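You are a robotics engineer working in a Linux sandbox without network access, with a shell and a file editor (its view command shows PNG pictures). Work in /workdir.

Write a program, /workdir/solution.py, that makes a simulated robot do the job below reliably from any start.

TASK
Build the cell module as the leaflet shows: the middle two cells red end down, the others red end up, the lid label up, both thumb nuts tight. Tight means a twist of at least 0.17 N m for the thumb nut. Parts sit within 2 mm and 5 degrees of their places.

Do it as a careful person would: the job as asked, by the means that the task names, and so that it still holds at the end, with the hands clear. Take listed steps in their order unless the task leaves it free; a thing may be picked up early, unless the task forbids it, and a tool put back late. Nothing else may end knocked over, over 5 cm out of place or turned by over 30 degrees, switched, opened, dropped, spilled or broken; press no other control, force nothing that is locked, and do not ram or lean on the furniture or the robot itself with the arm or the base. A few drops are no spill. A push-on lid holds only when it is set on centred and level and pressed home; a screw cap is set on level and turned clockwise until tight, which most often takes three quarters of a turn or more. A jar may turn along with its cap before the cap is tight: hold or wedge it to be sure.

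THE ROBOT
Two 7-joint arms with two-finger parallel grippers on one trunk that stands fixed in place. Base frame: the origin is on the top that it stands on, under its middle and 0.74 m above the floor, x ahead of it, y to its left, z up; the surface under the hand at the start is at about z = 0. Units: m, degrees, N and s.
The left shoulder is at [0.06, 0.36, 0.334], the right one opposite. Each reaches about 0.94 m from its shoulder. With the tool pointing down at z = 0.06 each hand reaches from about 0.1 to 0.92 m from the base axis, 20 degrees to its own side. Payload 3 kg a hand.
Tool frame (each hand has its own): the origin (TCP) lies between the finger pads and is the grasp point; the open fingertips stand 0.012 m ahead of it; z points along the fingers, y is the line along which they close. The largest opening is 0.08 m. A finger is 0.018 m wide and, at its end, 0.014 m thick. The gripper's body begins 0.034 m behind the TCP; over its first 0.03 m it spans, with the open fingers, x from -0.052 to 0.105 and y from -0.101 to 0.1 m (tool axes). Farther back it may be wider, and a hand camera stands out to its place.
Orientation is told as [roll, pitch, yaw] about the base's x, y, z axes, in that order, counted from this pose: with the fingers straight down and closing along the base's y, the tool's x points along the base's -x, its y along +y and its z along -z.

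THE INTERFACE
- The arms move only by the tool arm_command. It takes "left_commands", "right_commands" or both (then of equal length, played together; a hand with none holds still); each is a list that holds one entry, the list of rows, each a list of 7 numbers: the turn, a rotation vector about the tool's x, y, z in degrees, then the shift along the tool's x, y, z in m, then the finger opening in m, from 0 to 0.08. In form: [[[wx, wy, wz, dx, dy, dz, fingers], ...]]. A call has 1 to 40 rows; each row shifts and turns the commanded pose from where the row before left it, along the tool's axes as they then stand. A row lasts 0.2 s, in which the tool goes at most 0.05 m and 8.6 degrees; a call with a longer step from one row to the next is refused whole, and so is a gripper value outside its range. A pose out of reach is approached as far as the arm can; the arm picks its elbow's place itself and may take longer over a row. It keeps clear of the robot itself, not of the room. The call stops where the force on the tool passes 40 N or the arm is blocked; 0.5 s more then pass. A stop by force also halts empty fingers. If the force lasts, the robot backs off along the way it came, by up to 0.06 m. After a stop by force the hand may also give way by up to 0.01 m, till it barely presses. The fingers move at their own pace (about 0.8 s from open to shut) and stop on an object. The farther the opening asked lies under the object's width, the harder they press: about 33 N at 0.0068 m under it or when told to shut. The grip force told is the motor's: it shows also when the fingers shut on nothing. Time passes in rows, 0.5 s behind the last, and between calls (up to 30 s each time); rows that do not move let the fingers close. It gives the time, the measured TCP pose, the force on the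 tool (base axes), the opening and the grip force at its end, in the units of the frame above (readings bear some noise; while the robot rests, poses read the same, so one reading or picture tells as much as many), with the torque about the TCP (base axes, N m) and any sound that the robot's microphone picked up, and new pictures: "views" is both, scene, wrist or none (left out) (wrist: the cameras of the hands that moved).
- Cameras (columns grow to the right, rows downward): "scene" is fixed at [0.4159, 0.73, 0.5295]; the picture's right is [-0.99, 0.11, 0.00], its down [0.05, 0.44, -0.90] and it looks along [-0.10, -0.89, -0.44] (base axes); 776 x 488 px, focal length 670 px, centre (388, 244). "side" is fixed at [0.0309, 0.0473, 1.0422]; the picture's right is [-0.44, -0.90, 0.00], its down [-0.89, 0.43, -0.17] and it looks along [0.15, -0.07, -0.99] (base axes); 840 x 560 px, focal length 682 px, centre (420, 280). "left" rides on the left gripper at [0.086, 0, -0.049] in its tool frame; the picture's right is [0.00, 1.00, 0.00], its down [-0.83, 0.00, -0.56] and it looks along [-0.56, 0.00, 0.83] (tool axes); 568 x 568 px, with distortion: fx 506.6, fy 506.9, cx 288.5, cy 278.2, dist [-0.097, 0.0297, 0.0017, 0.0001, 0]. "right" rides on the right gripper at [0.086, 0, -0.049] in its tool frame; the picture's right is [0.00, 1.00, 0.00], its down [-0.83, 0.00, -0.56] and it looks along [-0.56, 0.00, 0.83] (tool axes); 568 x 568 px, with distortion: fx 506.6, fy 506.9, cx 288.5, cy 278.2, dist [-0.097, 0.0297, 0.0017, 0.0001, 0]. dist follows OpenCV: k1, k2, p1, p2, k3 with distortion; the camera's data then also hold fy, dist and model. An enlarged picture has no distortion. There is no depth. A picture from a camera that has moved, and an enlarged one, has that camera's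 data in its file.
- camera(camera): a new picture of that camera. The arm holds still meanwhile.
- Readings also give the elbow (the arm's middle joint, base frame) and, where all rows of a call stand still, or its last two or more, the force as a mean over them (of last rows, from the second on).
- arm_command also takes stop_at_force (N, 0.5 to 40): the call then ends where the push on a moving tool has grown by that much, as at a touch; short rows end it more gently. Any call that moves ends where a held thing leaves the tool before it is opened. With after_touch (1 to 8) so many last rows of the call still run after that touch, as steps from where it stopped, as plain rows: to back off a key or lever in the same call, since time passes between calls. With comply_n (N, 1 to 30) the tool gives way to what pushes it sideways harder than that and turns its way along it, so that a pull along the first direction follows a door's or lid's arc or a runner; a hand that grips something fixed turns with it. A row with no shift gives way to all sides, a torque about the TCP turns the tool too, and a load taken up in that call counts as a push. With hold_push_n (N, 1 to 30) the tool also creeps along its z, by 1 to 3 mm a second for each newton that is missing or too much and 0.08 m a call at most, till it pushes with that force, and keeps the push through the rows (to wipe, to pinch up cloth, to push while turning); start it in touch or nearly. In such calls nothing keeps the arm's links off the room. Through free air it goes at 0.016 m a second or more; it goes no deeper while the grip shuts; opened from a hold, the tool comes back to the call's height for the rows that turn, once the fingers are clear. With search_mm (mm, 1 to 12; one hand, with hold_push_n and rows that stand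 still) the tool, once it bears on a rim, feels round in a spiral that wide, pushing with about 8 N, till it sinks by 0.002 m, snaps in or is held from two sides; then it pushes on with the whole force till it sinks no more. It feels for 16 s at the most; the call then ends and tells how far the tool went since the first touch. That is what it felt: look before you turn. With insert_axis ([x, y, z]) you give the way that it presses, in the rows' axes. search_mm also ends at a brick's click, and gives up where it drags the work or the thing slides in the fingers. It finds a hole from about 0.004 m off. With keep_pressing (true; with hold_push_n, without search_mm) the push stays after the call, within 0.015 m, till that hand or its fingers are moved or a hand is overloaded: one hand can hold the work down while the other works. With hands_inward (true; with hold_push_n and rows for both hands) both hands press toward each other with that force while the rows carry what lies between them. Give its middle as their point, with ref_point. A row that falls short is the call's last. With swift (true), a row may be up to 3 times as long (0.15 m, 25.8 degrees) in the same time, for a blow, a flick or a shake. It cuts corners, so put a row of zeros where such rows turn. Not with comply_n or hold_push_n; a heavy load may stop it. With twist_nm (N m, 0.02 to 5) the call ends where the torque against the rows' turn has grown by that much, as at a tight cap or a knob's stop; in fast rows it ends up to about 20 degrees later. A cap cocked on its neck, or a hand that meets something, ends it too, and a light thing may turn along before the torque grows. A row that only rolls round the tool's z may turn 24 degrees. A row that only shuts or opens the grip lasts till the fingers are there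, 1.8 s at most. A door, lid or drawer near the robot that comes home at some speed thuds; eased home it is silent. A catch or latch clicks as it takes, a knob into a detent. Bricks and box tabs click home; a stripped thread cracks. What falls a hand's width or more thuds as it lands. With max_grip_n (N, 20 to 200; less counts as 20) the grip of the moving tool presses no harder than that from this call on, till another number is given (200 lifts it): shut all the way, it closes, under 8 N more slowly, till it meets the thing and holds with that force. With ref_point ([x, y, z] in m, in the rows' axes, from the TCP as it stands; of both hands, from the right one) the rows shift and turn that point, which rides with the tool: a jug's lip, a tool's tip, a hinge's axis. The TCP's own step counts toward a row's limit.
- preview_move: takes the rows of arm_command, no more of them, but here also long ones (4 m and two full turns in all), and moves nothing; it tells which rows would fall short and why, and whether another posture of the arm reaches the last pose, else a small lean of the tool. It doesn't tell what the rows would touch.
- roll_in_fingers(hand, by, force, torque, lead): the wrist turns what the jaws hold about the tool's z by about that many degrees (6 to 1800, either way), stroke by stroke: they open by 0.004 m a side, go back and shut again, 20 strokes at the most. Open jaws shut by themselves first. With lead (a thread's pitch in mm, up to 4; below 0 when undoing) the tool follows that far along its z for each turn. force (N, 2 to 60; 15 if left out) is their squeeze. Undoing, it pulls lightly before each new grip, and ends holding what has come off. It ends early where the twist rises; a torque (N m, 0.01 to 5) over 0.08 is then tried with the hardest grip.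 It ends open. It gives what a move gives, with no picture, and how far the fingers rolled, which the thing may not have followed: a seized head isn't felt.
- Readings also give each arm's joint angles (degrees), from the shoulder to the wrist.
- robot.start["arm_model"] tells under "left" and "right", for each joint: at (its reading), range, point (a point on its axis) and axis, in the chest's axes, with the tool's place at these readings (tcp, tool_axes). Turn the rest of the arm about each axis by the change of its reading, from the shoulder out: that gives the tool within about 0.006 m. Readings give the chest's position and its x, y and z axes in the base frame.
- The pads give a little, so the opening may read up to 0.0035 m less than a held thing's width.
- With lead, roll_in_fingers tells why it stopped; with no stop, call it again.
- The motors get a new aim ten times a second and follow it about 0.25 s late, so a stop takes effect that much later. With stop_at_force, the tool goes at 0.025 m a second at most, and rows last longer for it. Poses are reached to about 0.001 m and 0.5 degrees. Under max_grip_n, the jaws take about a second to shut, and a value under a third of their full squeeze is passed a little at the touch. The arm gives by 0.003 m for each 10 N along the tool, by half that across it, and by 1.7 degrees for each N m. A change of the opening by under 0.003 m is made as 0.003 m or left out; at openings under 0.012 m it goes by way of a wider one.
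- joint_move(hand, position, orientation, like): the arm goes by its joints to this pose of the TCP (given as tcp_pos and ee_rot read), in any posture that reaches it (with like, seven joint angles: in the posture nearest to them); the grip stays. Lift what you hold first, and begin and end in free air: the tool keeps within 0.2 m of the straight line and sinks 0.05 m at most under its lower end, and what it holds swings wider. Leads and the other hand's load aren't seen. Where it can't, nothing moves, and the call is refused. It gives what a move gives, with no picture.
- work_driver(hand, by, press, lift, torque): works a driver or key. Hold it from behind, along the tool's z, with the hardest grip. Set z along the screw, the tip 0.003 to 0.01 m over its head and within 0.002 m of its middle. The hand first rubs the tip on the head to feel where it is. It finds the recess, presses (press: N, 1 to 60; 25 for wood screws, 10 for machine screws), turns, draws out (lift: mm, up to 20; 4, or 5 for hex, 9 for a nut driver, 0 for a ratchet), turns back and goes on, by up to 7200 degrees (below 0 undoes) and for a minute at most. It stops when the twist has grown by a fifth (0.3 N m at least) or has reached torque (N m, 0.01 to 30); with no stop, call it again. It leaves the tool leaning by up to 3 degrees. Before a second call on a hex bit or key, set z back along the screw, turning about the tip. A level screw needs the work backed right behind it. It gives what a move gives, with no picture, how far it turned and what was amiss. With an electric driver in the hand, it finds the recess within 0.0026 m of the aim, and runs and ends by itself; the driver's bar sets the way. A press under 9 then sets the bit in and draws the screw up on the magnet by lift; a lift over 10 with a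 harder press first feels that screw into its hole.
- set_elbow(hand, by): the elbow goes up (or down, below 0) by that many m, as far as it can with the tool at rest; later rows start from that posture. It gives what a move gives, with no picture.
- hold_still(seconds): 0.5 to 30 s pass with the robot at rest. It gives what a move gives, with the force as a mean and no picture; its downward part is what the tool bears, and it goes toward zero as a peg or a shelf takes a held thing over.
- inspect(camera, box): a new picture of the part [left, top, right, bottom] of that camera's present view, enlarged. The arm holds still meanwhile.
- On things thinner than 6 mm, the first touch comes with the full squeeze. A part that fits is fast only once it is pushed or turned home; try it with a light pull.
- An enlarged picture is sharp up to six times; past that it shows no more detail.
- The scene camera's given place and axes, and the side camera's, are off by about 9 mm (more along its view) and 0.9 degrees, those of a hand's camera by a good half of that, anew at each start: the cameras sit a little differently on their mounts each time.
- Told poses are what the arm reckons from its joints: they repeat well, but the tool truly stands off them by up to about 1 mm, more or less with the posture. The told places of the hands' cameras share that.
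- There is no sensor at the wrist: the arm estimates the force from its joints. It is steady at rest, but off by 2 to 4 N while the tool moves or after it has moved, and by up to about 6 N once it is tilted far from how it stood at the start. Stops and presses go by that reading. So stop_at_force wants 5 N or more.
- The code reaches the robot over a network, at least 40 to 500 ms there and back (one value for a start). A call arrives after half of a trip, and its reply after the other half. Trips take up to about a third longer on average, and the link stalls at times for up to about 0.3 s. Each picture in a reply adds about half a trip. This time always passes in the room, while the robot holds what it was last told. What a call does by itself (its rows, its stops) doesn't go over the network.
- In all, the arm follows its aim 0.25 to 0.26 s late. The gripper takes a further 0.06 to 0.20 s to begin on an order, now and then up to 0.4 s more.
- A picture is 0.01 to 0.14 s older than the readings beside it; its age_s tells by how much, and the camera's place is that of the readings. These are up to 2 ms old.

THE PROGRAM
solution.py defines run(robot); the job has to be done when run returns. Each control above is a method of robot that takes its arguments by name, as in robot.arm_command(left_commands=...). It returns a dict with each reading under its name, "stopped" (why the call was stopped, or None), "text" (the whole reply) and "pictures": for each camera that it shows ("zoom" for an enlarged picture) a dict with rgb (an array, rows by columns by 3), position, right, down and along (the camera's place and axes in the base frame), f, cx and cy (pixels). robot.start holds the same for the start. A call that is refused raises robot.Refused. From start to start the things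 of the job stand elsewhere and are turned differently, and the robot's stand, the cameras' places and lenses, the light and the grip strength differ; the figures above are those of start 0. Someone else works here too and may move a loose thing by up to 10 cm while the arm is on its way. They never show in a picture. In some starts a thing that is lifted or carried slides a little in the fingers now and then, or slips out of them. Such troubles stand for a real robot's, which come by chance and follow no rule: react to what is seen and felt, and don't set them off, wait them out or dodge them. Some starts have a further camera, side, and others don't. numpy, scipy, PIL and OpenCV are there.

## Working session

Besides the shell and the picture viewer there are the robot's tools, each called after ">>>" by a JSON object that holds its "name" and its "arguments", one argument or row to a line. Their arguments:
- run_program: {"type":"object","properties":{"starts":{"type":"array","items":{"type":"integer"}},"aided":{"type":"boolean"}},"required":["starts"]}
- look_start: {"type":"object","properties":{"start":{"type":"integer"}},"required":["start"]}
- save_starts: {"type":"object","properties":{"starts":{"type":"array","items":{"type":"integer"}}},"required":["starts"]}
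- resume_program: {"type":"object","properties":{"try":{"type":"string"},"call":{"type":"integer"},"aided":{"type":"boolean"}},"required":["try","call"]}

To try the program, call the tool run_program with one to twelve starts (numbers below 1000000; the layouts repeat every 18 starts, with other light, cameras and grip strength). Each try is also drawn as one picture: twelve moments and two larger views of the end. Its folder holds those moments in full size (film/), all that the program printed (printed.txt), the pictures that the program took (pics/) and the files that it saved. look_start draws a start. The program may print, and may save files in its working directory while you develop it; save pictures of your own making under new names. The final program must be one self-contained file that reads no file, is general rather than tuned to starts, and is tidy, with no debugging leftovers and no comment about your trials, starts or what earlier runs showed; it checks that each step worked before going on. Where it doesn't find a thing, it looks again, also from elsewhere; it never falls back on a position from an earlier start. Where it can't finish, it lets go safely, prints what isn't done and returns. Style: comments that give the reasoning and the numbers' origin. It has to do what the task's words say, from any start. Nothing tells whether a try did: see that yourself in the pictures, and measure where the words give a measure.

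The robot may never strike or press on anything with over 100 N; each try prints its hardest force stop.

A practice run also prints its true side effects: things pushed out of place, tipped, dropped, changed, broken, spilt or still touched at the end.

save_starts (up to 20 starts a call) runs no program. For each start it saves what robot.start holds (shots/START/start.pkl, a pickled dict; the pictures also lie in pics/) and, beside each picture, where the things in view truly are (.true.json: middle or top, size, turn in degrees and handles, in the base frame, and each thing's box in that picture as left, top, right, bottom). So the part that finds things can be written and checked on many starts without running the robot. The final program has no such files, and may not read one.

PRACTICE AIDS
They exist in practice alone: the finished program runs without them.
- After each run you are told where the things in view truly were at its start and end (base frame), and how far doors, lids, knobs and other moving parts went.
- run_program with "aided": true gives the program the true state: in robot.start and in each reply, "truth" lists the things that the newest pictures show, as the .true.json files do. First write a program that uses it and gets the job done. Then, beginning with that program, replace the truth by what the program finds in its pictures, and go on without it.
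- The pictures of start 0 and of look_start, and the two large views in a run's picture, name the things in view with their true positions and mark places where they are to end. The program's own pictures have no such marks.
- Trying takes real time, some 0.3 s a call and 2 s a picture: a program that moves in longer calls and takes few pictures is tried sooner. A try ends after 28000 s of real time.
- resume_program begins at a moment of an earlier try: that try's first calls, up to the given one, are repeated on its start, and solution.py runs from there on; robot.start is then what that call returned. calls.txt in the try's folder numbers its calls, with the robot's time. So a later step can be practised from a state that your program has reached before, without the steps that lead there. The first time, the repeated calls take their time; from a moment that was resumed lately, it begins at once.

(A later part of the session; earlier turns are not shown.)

```bash
cd /workdir && cat dev/x_probe.py; cat runs/008_start11/solution.py | tail -70; ls runs/008_start11; cat runs/008_start11/printed.txt | cut -c1-200 | tail -50
```

```text
import re,pickle,time
def run(robot):
    rig=Rig(robot); A=rig.arms; OT={'left':'right','right':'left'}
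    furn=[box((.66,-3,-1),(3,3,3),.0),box((-3,-3,-1),(3,-.52,3),.0),box((.42,-1,0),(1,1,.27))]
    F=finger_spheres(.08)
    def planner(h): return Planner(A[h],A[OT[h]],rig.joints(OT[h]),furn)
    def goq(h,q,tag=''):
        path=planner(h).route(rig.joints(h),q,F,CLUTTER)
        t=rig.now['clock']; rig.swing(h,path); a=rig.tool(h); qa=rig.joints(h); t1=rig.now['clock']; rig.rest()
        print(tag,h,'n',len(path),'dt %.1f'%(t1-t),'maxdq %.0f'%(np.abs(path[0]-q).max()/DEG),'qerr %.1f'%(np.abs(rig.joints(h)-q).max()/DEG),'err',np.round((a-rig.aim[h])[:3,3]*1e3,1),np.round((rig.tool(h)-rig.aim[h])[:3,3]*1e3,1))
    def go(h,T,tag=''):
        r=planner(h).posture(T[None],F,[table()],rig.joints(h))
        if r is None: print('no posture',h,T[:3,3]); return False
        goq(h,r[1],tag); return True
    for h in HANDS:
        T=rig.tool(h); T[0,3]-=.05; T[2,3]=.4; q0=rig.joints(h)
        print(rig.glide(h,T), np.round((rig.joints(h)-A[h].follow(q0[None],T)[0])/DEG))
    goq('right',np.array([0,-30,0,-100,0,70,45])*DEG,'park')
    def parts(h,q):
        P=planner(h); c,r,l=A[h].spheres(q[None],F); m=l>=2; out=[]
        for name,sol in(('foot',TRUNK[:1]),('brk',TRUNK[1:2]),('mast',TRUNK[2:3]),('own',P.fixed[4:5]),('oth',P.fixed[5:6])):
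            d=np.min([s.distance(c[0,m]) for s in sol],0)-r[m]+ROBOT_PAD
            if d.min()<.06: out.append('%s %.0f(l%d)'%(name,d.min()*1e3,l[m][d.argmin()]))
        d=(cdist(c[0,m],P.other[0])-P.other[1]).min(1)-r[m]
        if d.min()<.06: out.append('arm %.0f(l%d)'%(d.min()*1e3,l[m][d.argmin()]))
        d=cdist(c[0],c[0])-r-r[:,None]; d[~(l[:,None]-l>=3)]=1; i,j=np.unravel_index(d.argmin(),d.shape)
        if d.min()<.06: out.append('self %.0f(l%d,l%d)'%(d.min()*1e3,l[i],l[j]))
        return ' '.join(out)+' slack %.0f q %s'%(A[h].slack(q)/DEG,np.round(q/DEG).astype(int).tolist())
    def probe(h,p,yaw,lean,to,real=True):
        T=tool_pose(p,yaw*DEG,lean*DEG)
        if not go(h,T): return
        G=tool_pose(to,yaw*DEG,lean*DEG); rows=np.array(rig.rows(h,[G],np.linalg.norm(np.subtract(to,p))/39.5/.2)).tolist()
        txt=robot.preview_move(**{h+'_commands':[rows]})['text']
        print('  PROBE',p,yaw,lean,to,txt[:330].replace('\n',' | '))
        q=rig.joints(h)
        if real:
            s=rig.glide(h,G,speed=.08); N=rig.tool(h)
            print('   real',s,N[:3,3],np.round(apart(N,G)[1]/DEG),parts(h,rig.joints(h)),[x[:150] for x in rig.now['text'].split('\n') if not x.startswith(('left','right','chest','clock','head'))])
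            for u in np.linspace(0,1,6)[1:]: q=A[h].follow(q[None],tool_pose(np.add(p,u*(N[:3,3]-p)),yaw*DEG,lean*DEG))[0]
            print('   drift',np.round((rig.joints(h)-q)/DEG))
            rig.glide(h,T)
        else:
            m=re.search(r'rows? (\d+)',txt)
            if m:
                n=int(m.group(1))
                for u in np.linspace(0,n/len(rows),6)[1:]: q=A[h].follow(q[None],tool_pose(np.add(p,u*np.subtract(to,p)),yaw*DEG,lean*DEG))[0]
                print('   at',np.round(A[h].frames(q)[-1][:3,3],3),parts(h,q))
    probe('left',(.22,0,.16),0,0,(.02,0,.16))
    probe('left',(.22,0,.16),-90,0,(.02,0,.16))
    probe('left',(.22,0,.16),-180,0,(.02,0,.16))
    probe('left',(.11,0,.2),-180,0,(.11,0,.02),False)
    probe('left',(.13,-.1,.16),-90,0,(.10,-.3,.16))
    probe('left',(.13,-.1,.16),-180,0,(.10,-.3,.16))
    probe('left',(.3,-.25,.16),-90,0,(.1,-.34,.16))
    probe('left',(.36,.36,.16),0,0,(.16,.36,.16))
    probe('left',(.36,.36,.16),-180,30,(.16,.36,.16))
    probe('left',(.32,.36,.16),-180,0,(.32,.36,.02),False)
                goal = arm.frames(q)[-1]
                angles = Rotation.from_matrix(goal[:3, :3] @ FINGERS_DOWN).as_euler("xyz", degrees=True)
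                try:
                    reply = self.robot.joint_move(hand=hand, position=goal[:3, 3].tolist(),
                                                  orientation=angles.tolist(), like=arm.reading(q).tolist())
                except self.robot.Refused as refusal:
                    raise Setback(f"a move was refused: {refusal}") from None
                self.now, self.aim[hand] = reply, goal
                if reply["stopped"]:
                    self.rest()
                    self.aim[hand] = self.tool(hand)
                    raise Setback(f"a move was stopped: {reply['stopped']}")

import re,pickle,time
def run(robot):
    rig=Rig(robot); A=rig.arms; OT={'left':'right','right':'left'}
    furn=[box((.66,-3,-1),(3,3,3),.0),box((-3,-3,-1),(3,-.52,3),.0),box((.42,-1,0),(1,1,.27))]
    F=finger_spheres(.08)
    def planner(h): return Planner(A[h],A[OT[h]],rig.joints(OT[h]),furn)
    def goq(h,q,tag=''):
        path=planner(h).route(rig.joints(h),q,F,CLUTTER)
        t=rig.now['clock']; rig.swing(h,path); a=rig.tool(h); qa=rig.joints(h); t1=rig.now['clock']; rig.rest()
        print(tag,h,'n',len(path),'dt %.1f'%(t1-t),'maxdq %.0f'%(np.abs(path[0]-q).max()/DEG),'qerr %.1f'%(np.abs(rig.joints(h)-q).max()/DEG),'err',np.round((a-rig.aim[h])[:3,3]*1e3,1),np.round((rig.tool(h)-rig.aim[h])[:3,3]*1e3,1))
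    def go(h,T,tag=''):
        r=planner(h).posture(T[None],F,[table()],rig.joints(h))
        if r is None: print('no posture',h,T[:3,3]); return False
        goq(h,r[1],tag); return True
    for h in HANDS:
        T=rig.tool(h); T[0,3]-=.05; T[2,3]=.4; q0=rig.joints(h)
        print(rig.glide(h,T), np.round((rig.joints(h)-A[h].follow(q0[None],T)[0])/DEG))
    goq('right',np.array([0,-30,0,-100,0,70,45])*DEG,'park')
    def parts(h,q):
        P=planner(h); c,r,l=A[h].spheres(q[None],F); m=l>=2; out=[]
        for name,sol in(('foot',TRUNK[:1]),('brk',TRUNK[1:2]),('mast',TRUNK[2:3]),('own',P.fixed[4:5]),('oth',P.fixed[5:6])):
            d=np.min([s.distance(c[0,m]) for s in sol],0)-r[m]+ROBOT_PAD
            if d.min()<.06: out.append('%s %.0f(l%d)'%(name,d.min()*1e3,l[m][d.argmin()]))
        d=(cdist(c[0,m],P.other[0])-P.other[1]).min(1)-r[m]
        if d.min()<.06: out.append('arm %.0f(l%d)'%(d.min()*1e3,l[m][d.argmin()]))
        d=cdist(c[0],c[0])-r-r[:,None]; d[~(l[:,None]-l>=3)]=1; i,j=np.unravel_index(d.argmin(),d.shape)
        if d.min()<.06: out.append('self %.0f(l%d,l%d)'%(d.min()*1e3,l[i],l[j]))
        return ' '.join(out)+' slack %.0f q %s'%(A[h].slack(q)/DEG,np.round(q/DEG).astype(int).tolist())
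    def probe(h,p,yaw,lean,to,real=True):
        T=tool_pose(p,yaw*DEG,lean*DEG)
        if not go(h,T): return
        G=tool_pose(to,yaw*DEG,lean*DEG); rows=np.array(rig.rows(h,[G],np.linalg.norm(np.subtract(to,p))/39.5/.2)).tolist()
        txt=robot.preview_move(**{h+'_commands':[rows]})['text']
        print('  PROBE',p,yaw,lean,to,txt[:330].replace('\n',' | '))
        q=rig.joints(h)
        if real:
            s=rig.glide(h,G,speed=.08); N=rig.tool(h)
            print('   real',s,N[:3,3],np.round(apart(N,G)[1]/DEG),parts(h,rig.joints(h)),[x[:150] for x in rig.now['text'].split('\n') if not x.startswith(('left','right','chest','clock','head'))])
            for u in np.linspace(0,1,6)[1:]: q=A[h].follow(q[None],tool_pose(np.add(p,u*(N[:3,3]-p)),yaw*DEG,lean*DEG))[0]
            print('   drift',np.round((rig.joints(h)-q)/DEG))
            rig.glide(h,T)
        else:
            m=re.search(r'rows? (\d+)',txt)
            if m:
                n=int(m.group(1))
                for u in np.linspace(0,n/len(rows),6)[1:]: q=A[h].follow(q[None],tool_pose(np.add(p,u*np.subtract(to,p)),yaw*DEG,lean*DEG))[0]
                print('   at',np.round(A[h].frames(q)[-1][:3,3],3),parts(h,q))
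    probe('left',(.22,0,.16),0,0,(.02,0,.16))
    probe('left',(.22,0,.16),-90,0,(.02,0,.16))
    probe('left',(.22,0,.16),-180,0,(.02,0,.16))
    probe('left',(.11,0,.2),-180,0,(.11,0,.02),False)
    probe('left',(.13,-.1,.16),-90,0,(.10,-.3,.16))
    probe('left',(.13,-.1,.16),-180,0,(.10,-.3,.16))
    probe('left',(.3,-.25,.16),-90,0,(.1,-.34,.16))
    probe('left',(.36,.36,.16),0,0,(.16,.36,.16))
    probe('left',(.36,.36,.16),-180,30,(.16,.36,.16))
    probe('left',(.32,.36,.16),-180,0,(.32,.36,.02),False)
calls.txt
film
film.png
pics
printed.txt
solution.py
None [-0. -0.  0. -0.  0.  0. -0.]
None [ 0. -0. -0. -0. -0.  0.  0.]
park right n 2 dt 2.2 maxdq 39 qerr 0.2 err [ 0.3 -0.2 -0.3] [ 0.3 -0.2 -0.1]
 left n 3 dt 4.2 maxdq 53 qerr 0.3 err [-0.2  0.4 -0.3] [-0.   0.2 -0. ]
  PROBE (0.22, 0, 0.16) 0 0 (0.02, 0, 0.16) left hand would fall short: row 25, 26, 27, 28, 29, 30, 31, 32, 33, 34, 35, 36, 37, 38, 39, 40 (row 25: the arm would meet the robot's body; short by 0.005 
   real None [0.1008 0.0006 0.1595] 0.0 brk 59(l6) mast -8(l6) slack 11 q [-68, -13, -17, -163, -8, 150, -33] []
   drift [ 1. -0. -1. -0. -1.  0.  0.]
 left n 2 dt 3.0 maxdq 81 qerr 0.2 err [ 0.1 -0.1  0.2] [ 0.1 -0.1  0.1]
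  PROBE (0.22, 0, 0.16) -90 0 (0.02, 0, 0.16) left hand would fall short: row 26, 27, 28, 29, 30, 31, 32, 33, 34, 35, 36, 37, 38, 39, 40 (row 26: the arm would meet the robot's body; short by 0.005 m 
   real None [0.0969 0.0004 0.1598] 0.0 brk 53(l6) mast -10(l6) slack 11 q [-69, -13, -17, -163, -8, 150, 56] []
   drift [ 1. -0. -1. -0. -0.  0.  0.]
 left n 2 dt 3.1 maxdq 81 qerr 1.3 err [-0.3 -0.1  0.2] [-0.2 -0.1  0.2]
  PROBE (0.22, 0, 0.16) -180 0 (0.02, 0, 0.16) left hand would fall short: row 35, 36, 37, 38, 39, 40 (row 35: the arm would meet the robot's body; short by 0.004 m and 0.0 degrees; no clear posture r
   real None [ 0.0479 -0.0003  0.1596] 0.0 brk 55(l6) mast -8(l6) slack 11 q [-74, -13, -20, -163, -9, 150, 139] []
   drift [ 1. -0. -1. -0. -0. -0.  0.]
 left n 2 dt 2.0 maxdq 33 qerr 1.6 err [ 0.3  0.  -0.3] [ 0.5 -0.1 -0.4]
  PROBE (0.11, 0, 0.2) -180 0 (0.11, 0, 0.02) every row is in reach
 left n 3 dt 5.6 maxdq 103 qerr 1.3 err [-0.5 -0.2 -0.1] [-0.3 -0.1 -0.2]
  PROBE (0.13, -0.1, 0.16) -90 0 (0.1, -0.3, 0.16) left hand would fall short: row 18, 19, 20, 21, 22, 23, 24, 25, 26, 27, 28, 29, 30, 31, 32, 33, 34, 35, 36, 37, 38, 39, 40 (row 18: the arm would mee
   real None [ 0.117  -0.1836  0.1596] 0.0 arm 12(l5) slack 48 q [-27, 26, -57, -126, 33, 136, 28] []
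   drift [-0. -0.  0. -0. -0.  0.  0.]
 left n 2 dt 3.3 maxdq 95 qerr 0.2 err [ 0.1 -0.3  0. ] [-0.1  0.  -0.1]
  PROBE (0.13, -0.1, 0.16) -180 0 (0.1, -0.3, 0.16) left hand would fall short: row 17, 18, 19, 20, 21, 22, 23, 24, 25, 26, 27, 28, 29, 30, 31, 32, 33, 34, 35, 36, 37, 38, 39, 40 (row 17: the arm woul
   real None [ 0.1183 -0.1782  0.1601] 0.0 oth 40(l6) arm -7(l6) slack 47 q [-25, 26, -59, -127, 33, 136, 118] []
   drift [ 0.  0. -0.  0.  0. -0.  0.]
 left n 3 dt 6.0 maxdq 119 qerr 2.0 err [-0.  -0.2 -0.1] [-0.3 -0.3  0.2]
  PROBE (0.3, -0.25, 0.16) -90 0 (0.1, -0.34, 0.16) left hand would fall short: row 21, 22, 23, 24, 25, 26, 27, 28, 29, 30, 31, 32, 33, 34, 35, 36, 37, 38, 39, 40 (row 21: the arm would meet the other
   real None [ 0.2073 -0.2915  0.1599] 0.0 oth 31(l6) arm 10(l6) slack 56 q [-38, 43, -47, -97, 37, 124, 36] []
   drift [ 37.  11. -44.   2.  35.  -8. -20.]
no posture left [0.36 0.36 0.16]
no posture left [0.36 0.36 0.16]
no posture left [0.32 0.36 0.16]
```

View /workdir/start0/pics/000_scene.png

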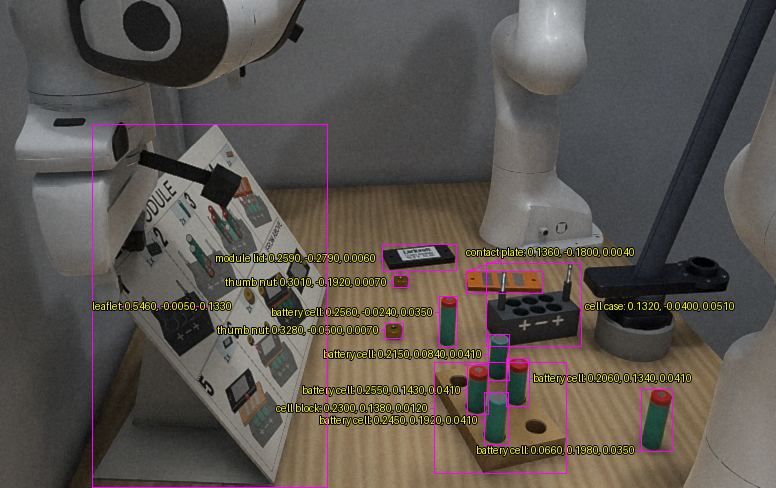

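```bash
cd /workdir && cat dev/base2.py; echo ------; tail -45 runs/007_start3/solution.py; echo -----; cut -c1-220 runs/007_start3/printed.txt | tail -60
```

```text
class B2(B):
    quiet=False
    def __init__(s,robot):
        B.__init__(s,robot); s.cmd={h:s.pose(h) for h in('left','right')}
    def show(s,h,tag=''):
        l=s.last
        if s.quiet and not l['stopped']: return
        print(str((tag,l[h+'_tcp_pos'],l[h+'_ee_rot'],'F',l[h+'_ft_force'],'T',l[h+'_torque'],'o',l[h+'_opening'],l[h+'_grip_force'],'t',l['clock'],[x for x in l['text'].split('\n') if not x.startswith(('left','right','chest','clock','head'))])).replace("'",'').replace(', ',','))
        if l['stopped'] and 'blocked' in l['stopped']: raise SystemError('blocked')
    def sync(s,h): s.cmd[h]=s.pose(h)
    def go(s,h,p,R=None,o=None,step=0.04,deg=8,rest=0,**k):
        p0,Ra=s.cmd[h]
        if R is None:R=Ra
        if o is not None:s.open[h]=o
        rows=s.rows(p0,Ra,np.array(p,float),R,s.open[h],step,deg)+[[0,0,0,0,0,0,s.open[h]]]*rest
        while rows:
            s.last=s.r.arm_command(**{h+'_commands':[rows[:40]]},**k); rows=rows[40:]
            if s.last['stopped']:break
        s.cmd[h]=(np.array(p,float),R)
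        s.show(h,'go err %s'%np.round((s.pose(h)[0]-p)*1000,1))
        if s.last['stopped']: s.sync(h)
        return s.last
    def fine(s,h,p,R,n=3,**k):
        s.go(h,p,R,rest=2)
        for i in range(n):
            s.sync(h)
            if np.linalg.norm(s.cmd[h][0]-p)<.0002: break
            s.go(h,p,R,rest=2)
        s.sync(h)
    def grip(s,h,o,**k):
        s.open[h]=o; s.last=s.r.arm_command(**{h+'_commands':[[[0,0,0,0,0,0,o]]]},**k); s.show(h,'grip')
    def still(s,h,t=.5):
        s.last=s.r.hold_still(seconds=t); s.show(h,'still')
    def tell(s,name):
        t=s.r.camera(camera='side')['truth']
        for x in t:
            if name in x['name']: print('   ',x)
def yawR(y,p=0): return rot_of([0,p,y])
------
        s.last=s.r.hold_still(seconds=t); s.show(h,'still')
    def tell(s,name):
        t=s.r.camera(camera='side')['truth']
        for x in t:
            if name in x['name']: print('   ',x)
def yawR(y,p=0): return rot_of([0,p,y])
def run(robot):
    b=B2(robot); h='left'
    st={}
    def rel(r):
        t=r.get('truth') or []
        n=[x for x in t if x['name']=='thumb nut' and x['centre'][2]>.05]; c=[x for x in t if x['name']=='cell case']
        if n and c:
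            st['case']=c[0]['yaw']; st['nz']=n[0]['centre'][2]
            return 'nut %s %s case %s %s rel %s'%(n[0]['centre'],n[0]['yaw'],c[0]['centre'][:2],c[0]['yaw'],(n[0]['yaw']-c[0]['yaw'])%360)
        return ''
    def cmd(rows,tag,q=False,**k):
        l=b.last=robot.arm_command(left_commands=[rows],**k)
        s=rel(l) if 'views' in k else ''
        if not q or l['stopped']:
            print(tag,'z',l['left_tcp_pos'][2],'yaw',l['left_ee_rot'][2],'F',l['left_ft_force'],'Tz',l['left_torque'][2],'o',l['left_opening'],l['left_grip_force'],s,[x for x in l['text'].split('\n') if not x.startswith(('left','right','chest','clock','head'))] or '')
        if l['stopped'] and 'blocked' in l['stopped']: raise SystemError
    Z=lambda o:[0,0,0,0,0,0,o]
    print(rel(robot.camera(camera='side')))
    cmd([[0,0,22.5,0,0,0.001/16,0.0]]*6,'turn',views='wrist')
    for k in range(6):
        cmd([Z(.032)]+[[0,0,-22.5,0,0,0,.032]]*12,'back',q=True)
        cmd([Z(0)]+[[0,0,22.5,0,0,0.001/16,0.0]]*12,'turn',max_grip_n=20,views='wrist')
    c0=st['case']
    done=False
    for k in range(3):
        cmd([Z(.032)]+[[0,0,-22.5,0,0,0,.032]]*12,'back',q=True)
        cmd([Z(0)],'shut',max_grip_n=20)
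        for j in range(12):
            cmd([[0,0,11.25,0,0,0.001/32,0.0]]*2+[Z(0)]*3,'turn',views='wrist')
            if abs((st['case']-c0+180)%360-180)>8: done=True;break
        if done:break
    cmd([Z(.032)]+[[0,0,-22.5,0,0,0,.032]]*3,'back',q=True)
    cmd([Z(0)]*3,'shut',max_grip_n=200)
    for k in range(7):
        cmd([[0,0,0,0,0,0.001,0]]+[Z(0)]*3,'press')
    for k in range(16):
        cmd([[0,0,2,0,0,0,0]]*2+[Z(0)]*3,'twist',views='wrist')
    cmd([[0,0,0,0,0,-0.003,0]]*2+[Z(0)]*3,'relieve',views='wrist')
    cmd([Z(.032)]*3,'open',views='wrist')
-----
nut [0.285, -0.005, 0.106] 55.0 case [0.285, -0.054] -90.0 rel 145.0
turn z 0.1125 yaw -179.5 F [-1.1, 3.8, 1.0] Tz -0.09 o 0.0239 21.2 nut [0.288, -0.005, 0.106] -80.0 case [0.286, -0.054] -92.0 rel 12.0 
turn z 0.1112 yaw -179.9 F [-1.1, -0.1, 0.5] Tz -0.32 o 0.0242 16.6 nut [0.285, -0.007, 0.105] 10.0 case [0.284, -0.056] -91.0 rel 101.0 
turn z 0.1104 yaw -179.8 F [-1.1, 0.6, 0.3] Tz -0.3 o 0.0242 17.0 nut [0.286, -0.006, 0.104] 101.0 case [0.285, -0.055] -91.0 rel 192.0 
turn z 0.1092 yaw -179.9 F [0.3, 1.7, 3.4] Tz -0.14 o 0.0242 17.1 nut [0.286, -0.006, 0.104] -169.0 case [0.285, -0.055] -92.0 rel 283.0 
turn z 0.1077 yaw -179.8 F [-0.3, -0.2, -0.3] Tz -0.21 o 0.0242 17.2 nut [0.286, -0.006, 0.103] -79.0 case [0.285, -0.055] -91.0 rel 12.0 
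turn z 0.1065 yaw -179.9 F [0.8, 1.3, 0.1] Tz -0.02 o 0.0242 16.8 nut [0.286, -0.006, 0.102] 11.0 case [0.285, -0.055] -92.0 rel 103.0 
turn z 0.105 yaw -179.8 F [-0.8, 0.8, 1.2] Tz -0.26 o 0.0239 20.9 nut [0.286, -0.007, 0.101] 101.0 case [0.285, -0.055] -91.0 rel 192.0 
shut z 0.105 yaw 90.3 F [-0.1, 1.0, 0.6] Tz -0.35 o 0.0239 20.7  
turn z 0.1049 yaw 67.9 F [-0.3, 0.9, 0.4] Tz -0.22 o 0.0239 21.1 nut [0.286, -0.006, 0.101] 79.0 case [0.285, -0.055] -91.0 rel 170.0 
turn z 0.1048 yaw 45.1 F [0.0, 1.5, -0.4] Tz -0.24 o 0.0239 21.0 nut [0.286, -0.006, 0.101] 56.0 case [0.285, -0.055] -91.0 rel 147.0 
turn z 0.1048 yaw 22.9 F [-1.5, 0.3, -0.4] Tz -0.42 o 0.0239 21.0 nut [0.286, -0.006, 0.101] 33.0 case [0.285, -0.055] -91.0 rel 124.0 
turn z 0.1047 yaw 0.5 F [0.7, 0.4, -0.3] Tz -0.27 o 0.0239 20.8 nut [0.286, -0.006, 0.101] 11.0 case [0.285, -0.055] -91.0 rel 102.0 
turn z 0.1047 yaw -22.3 F [1.2, 0.5, -0.6] Tz -0.25 o 0.0239 20.8 nut [0.286, -0.006, 0.101] -12.0 case [0.285, -0.055] -91.0 rel 79.0 
turn z 0.1046 yaw -44.6 F [-1.2, 0.8, -0.6] Tz -0.24 o 0.0239 21.5 nut [0.286, -0.006, 0.101] -34.0 case [0.285, -0.055] -91.0 rel 57.0 
turn z 0.1045 yaw -67.1 F [-0.5, 1.1, 0.5] Tz -0.15 o 0.0239 21.0 nut [0.286, -0.006, 0.101] -57.0 case [0.285, -0.055] -91.0 rel 34.0 
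turn z 0.1045 yaw -89.8 F [-1.6, 0.9, 0.4] Tz -0.11 o 0.0239 20.6 nut [0.286, -0.006, 0.101] -79.0 case [0.285, -0.055] -92.0 rel 13.0 
turn z 0.1045 yaw -112.1 F [0.6, 0.0, 0.8] Tz -0.35 o 0.0239 21.6 nut [0.286, -0.006, 0.101] -102.0 case [0.285, -0.055] -91.0 rel 349.0 
turn z 0.1046 yaw -134.6 F [-0.5, 1.2, 0.5] Tz -0.11 o 0.0239 20.7 nut [0.287, -0.006, 0.101] -124.0 case [0.285, -0.055] -92.0 rel 328.0 
turn z 0.1047 yaw -157.4 F [-1.3, 2.2, -1.5] Tz -0.33 o 0.0239 21.2 nut [0.287, -0.006, 0.101] -147.0 case [0.285, -0.055] -92.0 rel 305.0 
turn z 0.1047 yaw -179.6 F [-1.2, 1.9, -0.7] Tz -0.13 o 0.0239 20.3 nut [0.286, -0.006, 0.101] -169.0 case [0.285, -0.055] -92.0 rel 283.0 
shut z 0.1047 yaw 90.0 F [-1.7, 1.4, 0.7] Tz -0.04 o 0.0242 21.3  
turn z 0.1046 yaw 67.7 F [0.4, 0.5, 0.0] Tz 0.11 o 0.0242 21.1 nut [0.286, -0.006, 0.101] 169.0 case [0.285, -0.054] -92.0 rel 261.0 
turn z 0.1046 yaw 45.1 F [0.0, 1.6, 0.4] Tz -0.01 o 0.0242 21.0 nut [0.286, -0.006, 0.1] 146.0 case [0.285, -0.054] -92.0 rel 238.0 
turn z 0.1045 yaw 22.8 F [-0.5, 0.4, 0.7] Tz -0.29 o 0.0239 20.8 nut [0.287, -0.005, 0.1] 124.0 case [0.285, -0.054] -92.0 rel 216.0 
turn z 0.1051 yaw 0.1 F [-0.4, 1.1, -0.2] Tz -0.21 o 0.0239 21.0 nut [0.287, -0.006, 0.101] 101.0 case [0.285, -0.055] -92.0 rel 193.0 
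turn z 0.1055 yaw -22.2 F [0.4, 2.8, 0.2] Tz -0.05 o 0.0239 20.7 nut [0.287, -0.007, 0.101] 79.0 case [0.285, -0.055] -92.0 rel 171.0 
turn z 0.1054 yaw -44.7 F [-0.2, -0.4, 0.1] Tz -0.17 o 0.0242 21.3 nut [0.287, -0.007, 0.101] 57.0 case [0.274, -0.054] -106.0 rel 163.0 
shut z 0.1051 yaw 22.8 F [0.6, 0.2, 0.7] Tz -0.21 o 0.0239 42.5  
press z 0.1047 yaw 22.9 F [0.9, 0.2, 3.0] Tz -0.19 o 0.0239 42.6  
press z 0.1047 yaw 22.8 F [-0.6, 1.3, 7.0] Tz -0.19 o 0.0239 43.4  
press z 0.1046 yaw 22.8 F [0.9, 1.3, 9.7] Tz -0.21 o 0.0239 42.7  
press z 0.1046 yaw 22.8 F [0.3, 2.0, 12.8] Tz -0.21 o 0.0239 43.2  
press z 0.1046 yaw 22.8 F [-0.4, 2.9, 16.4] Tz -0.22 o 0.0239 43.2  
press z 0.1045 yaw 22.8 F [-1.1, 3.6, 19.7] Tz -0.22 o 0.0239 42.9  
press z 0.1045 yaw 22.8 F [-0.9, 3.2, 19.4] Tz -0.24 o 0.0239 43.2  
twist z 0.1035 yaw 19.0 F [-1.4, 2.8, 19.7] Tz -0.13 o 0.0236 43.1 nut [0.288, -0.006, 0.1] 56.0 case [0.275, -0.054] -105.0 rel 161.0 
twist z 0.1035 yaw 15.3 F [0.5, 2.6, 15.8] Tz 0.03 o 0.0236 43.5 nut [0.288, -0.006, 0.1] 53.0 case [0.275, -0.054] -105.0 rel 158.0 
twist z 0.1034 yaw 11.3 F [-0.9, 2.0, 16.6] Tz 0.03 o 0.0236 43.2 nut [0.288, -0.007, 0.1] 49.0 case [0.275, -0.054] -106.0 rel 155.0 
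twist z 0.1032 yaw 7.4 F [-0.3, 2.5, 17.2] Tz 0.21 o 0.0236 43.2 nut [0.288, -0.007, 0.1] 45.0 case [0.275, -0.054] -106.0 rel 151.0 
twist z 0.1031 yaw 3.2 F [-1.4, 2.6, 17.5] Tz 0.07 o 0.0236 43.4 nut [0.288, -0.007, 0.1] 42.0 case [0.275, -0.054] -106.0 rel 148.0 
twist z 0.1023 yaw -0.9 F [-1.1, 2.6, 14.6] Tz 0.05 o 0.0236 42.9 nut [0.288, -0.007, 0.1] 40.0 case [0.275, -0.054] -106.0 rel 146.0 
twist z 0.1018 yaw -4.8 F [0.4, 1.8, 11.8] Tz 0.03 o 0.0236 42.7 nut [0.289, -0.007, 0.1] 39.0 case [0.275, -0.054] -106.0 rel 145.0 
twist z 0.1013 yaw -8.9 F [1.6, 0.4, 10.2] Tz 0.12 o 0.0236 43.2 nut [0.289, -0.007, 0.1] 39.0 case [0.275, -0.054] -106.0 rel 145.0 
twist z 0.1013 yaw -12.6 F [1.6, 1.4, 10.7] Tz 0.04 o 0.0236 43.0 nut [0.289, -0.007, 0.1] 39.0 case [0.275, -0.054] -106.0 rel 145.0 
twist z 0.1013 yaw -16.5 F [0.3, 1.5, 10.2] Tz 0.22 o 0.0236 42.7 nut [0.289, -0.007, 0.1] 39.0 case [0.275, -0.054] -106.0 rel 145.0 
twist z 0.1013 yaw -20.9 F [-0.8, -0.5, 10.6] Tz 0.1 o 0.0236 43.0 nut [0.288, -0.007, 0.1] 36.0 case [0.272, -0.054] -109.0 rel 145.0 
twist z 0.1013 yaw -24.5 F [0.3, 0.9, 10.7] Tz 0.32 o 0.0239 43.0 nut [0.288, -0.007, 0.1] 35.0 case [0.272, -0.053] -110.0 rel 145.0 
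twist z 0.1013 yaw -28.3 F [-0.4, 1.8, 11.6] Tz 0.31 o 0.0239 42.9 nut [0.288, -0.007, 0.1] 35.0 case [0.271, -0.053] -110.0 rel 145.0 
twist z 0.1014 yaw -32.7 F [0.4, 0.3, 10.4] Tz 0.17 o 0.0239 43.7 nut [0.288, -0.007, 0.1] 35.0 case [0.271, -0.053] -110.0 rel 145.0 
twist z 0.1014 yaw -36.6 F [3.2, 0.4, 10.1] Tz 0.23 o 0.0239 43.0 nut [0.288, -0.008, 0.1] 35.0 case [0.271, -0.053] -110.0 rel 145.0 
twist z 0.1012 yaw -40.5 F [1.3, 0.6, 10.1] Tz 0.14 o 0.0239 43.3 nut [0.288, -0.008, 0.1] 35.0 case [0.271, -0.054] -110.0 rel 145.0 
relieve z 0.1039 yaw -41.3 F [-1.1, 0.8, -0.8] Tz -0.2 o 0.0239 42.8 nut [0.287, -0.007, 0.103] 35.0 case [0.271, -0.051] -110.0 rel 145.0 
open z 0.1038 yaw -41.2 F [-0.2, 0.2, -1.6] Tz -0.18 o 0.0319 0.0 nut [0.288, -0.005, 0.1] 35.0 case [0.271, -0.051] -110.0 rel 145.0 
```

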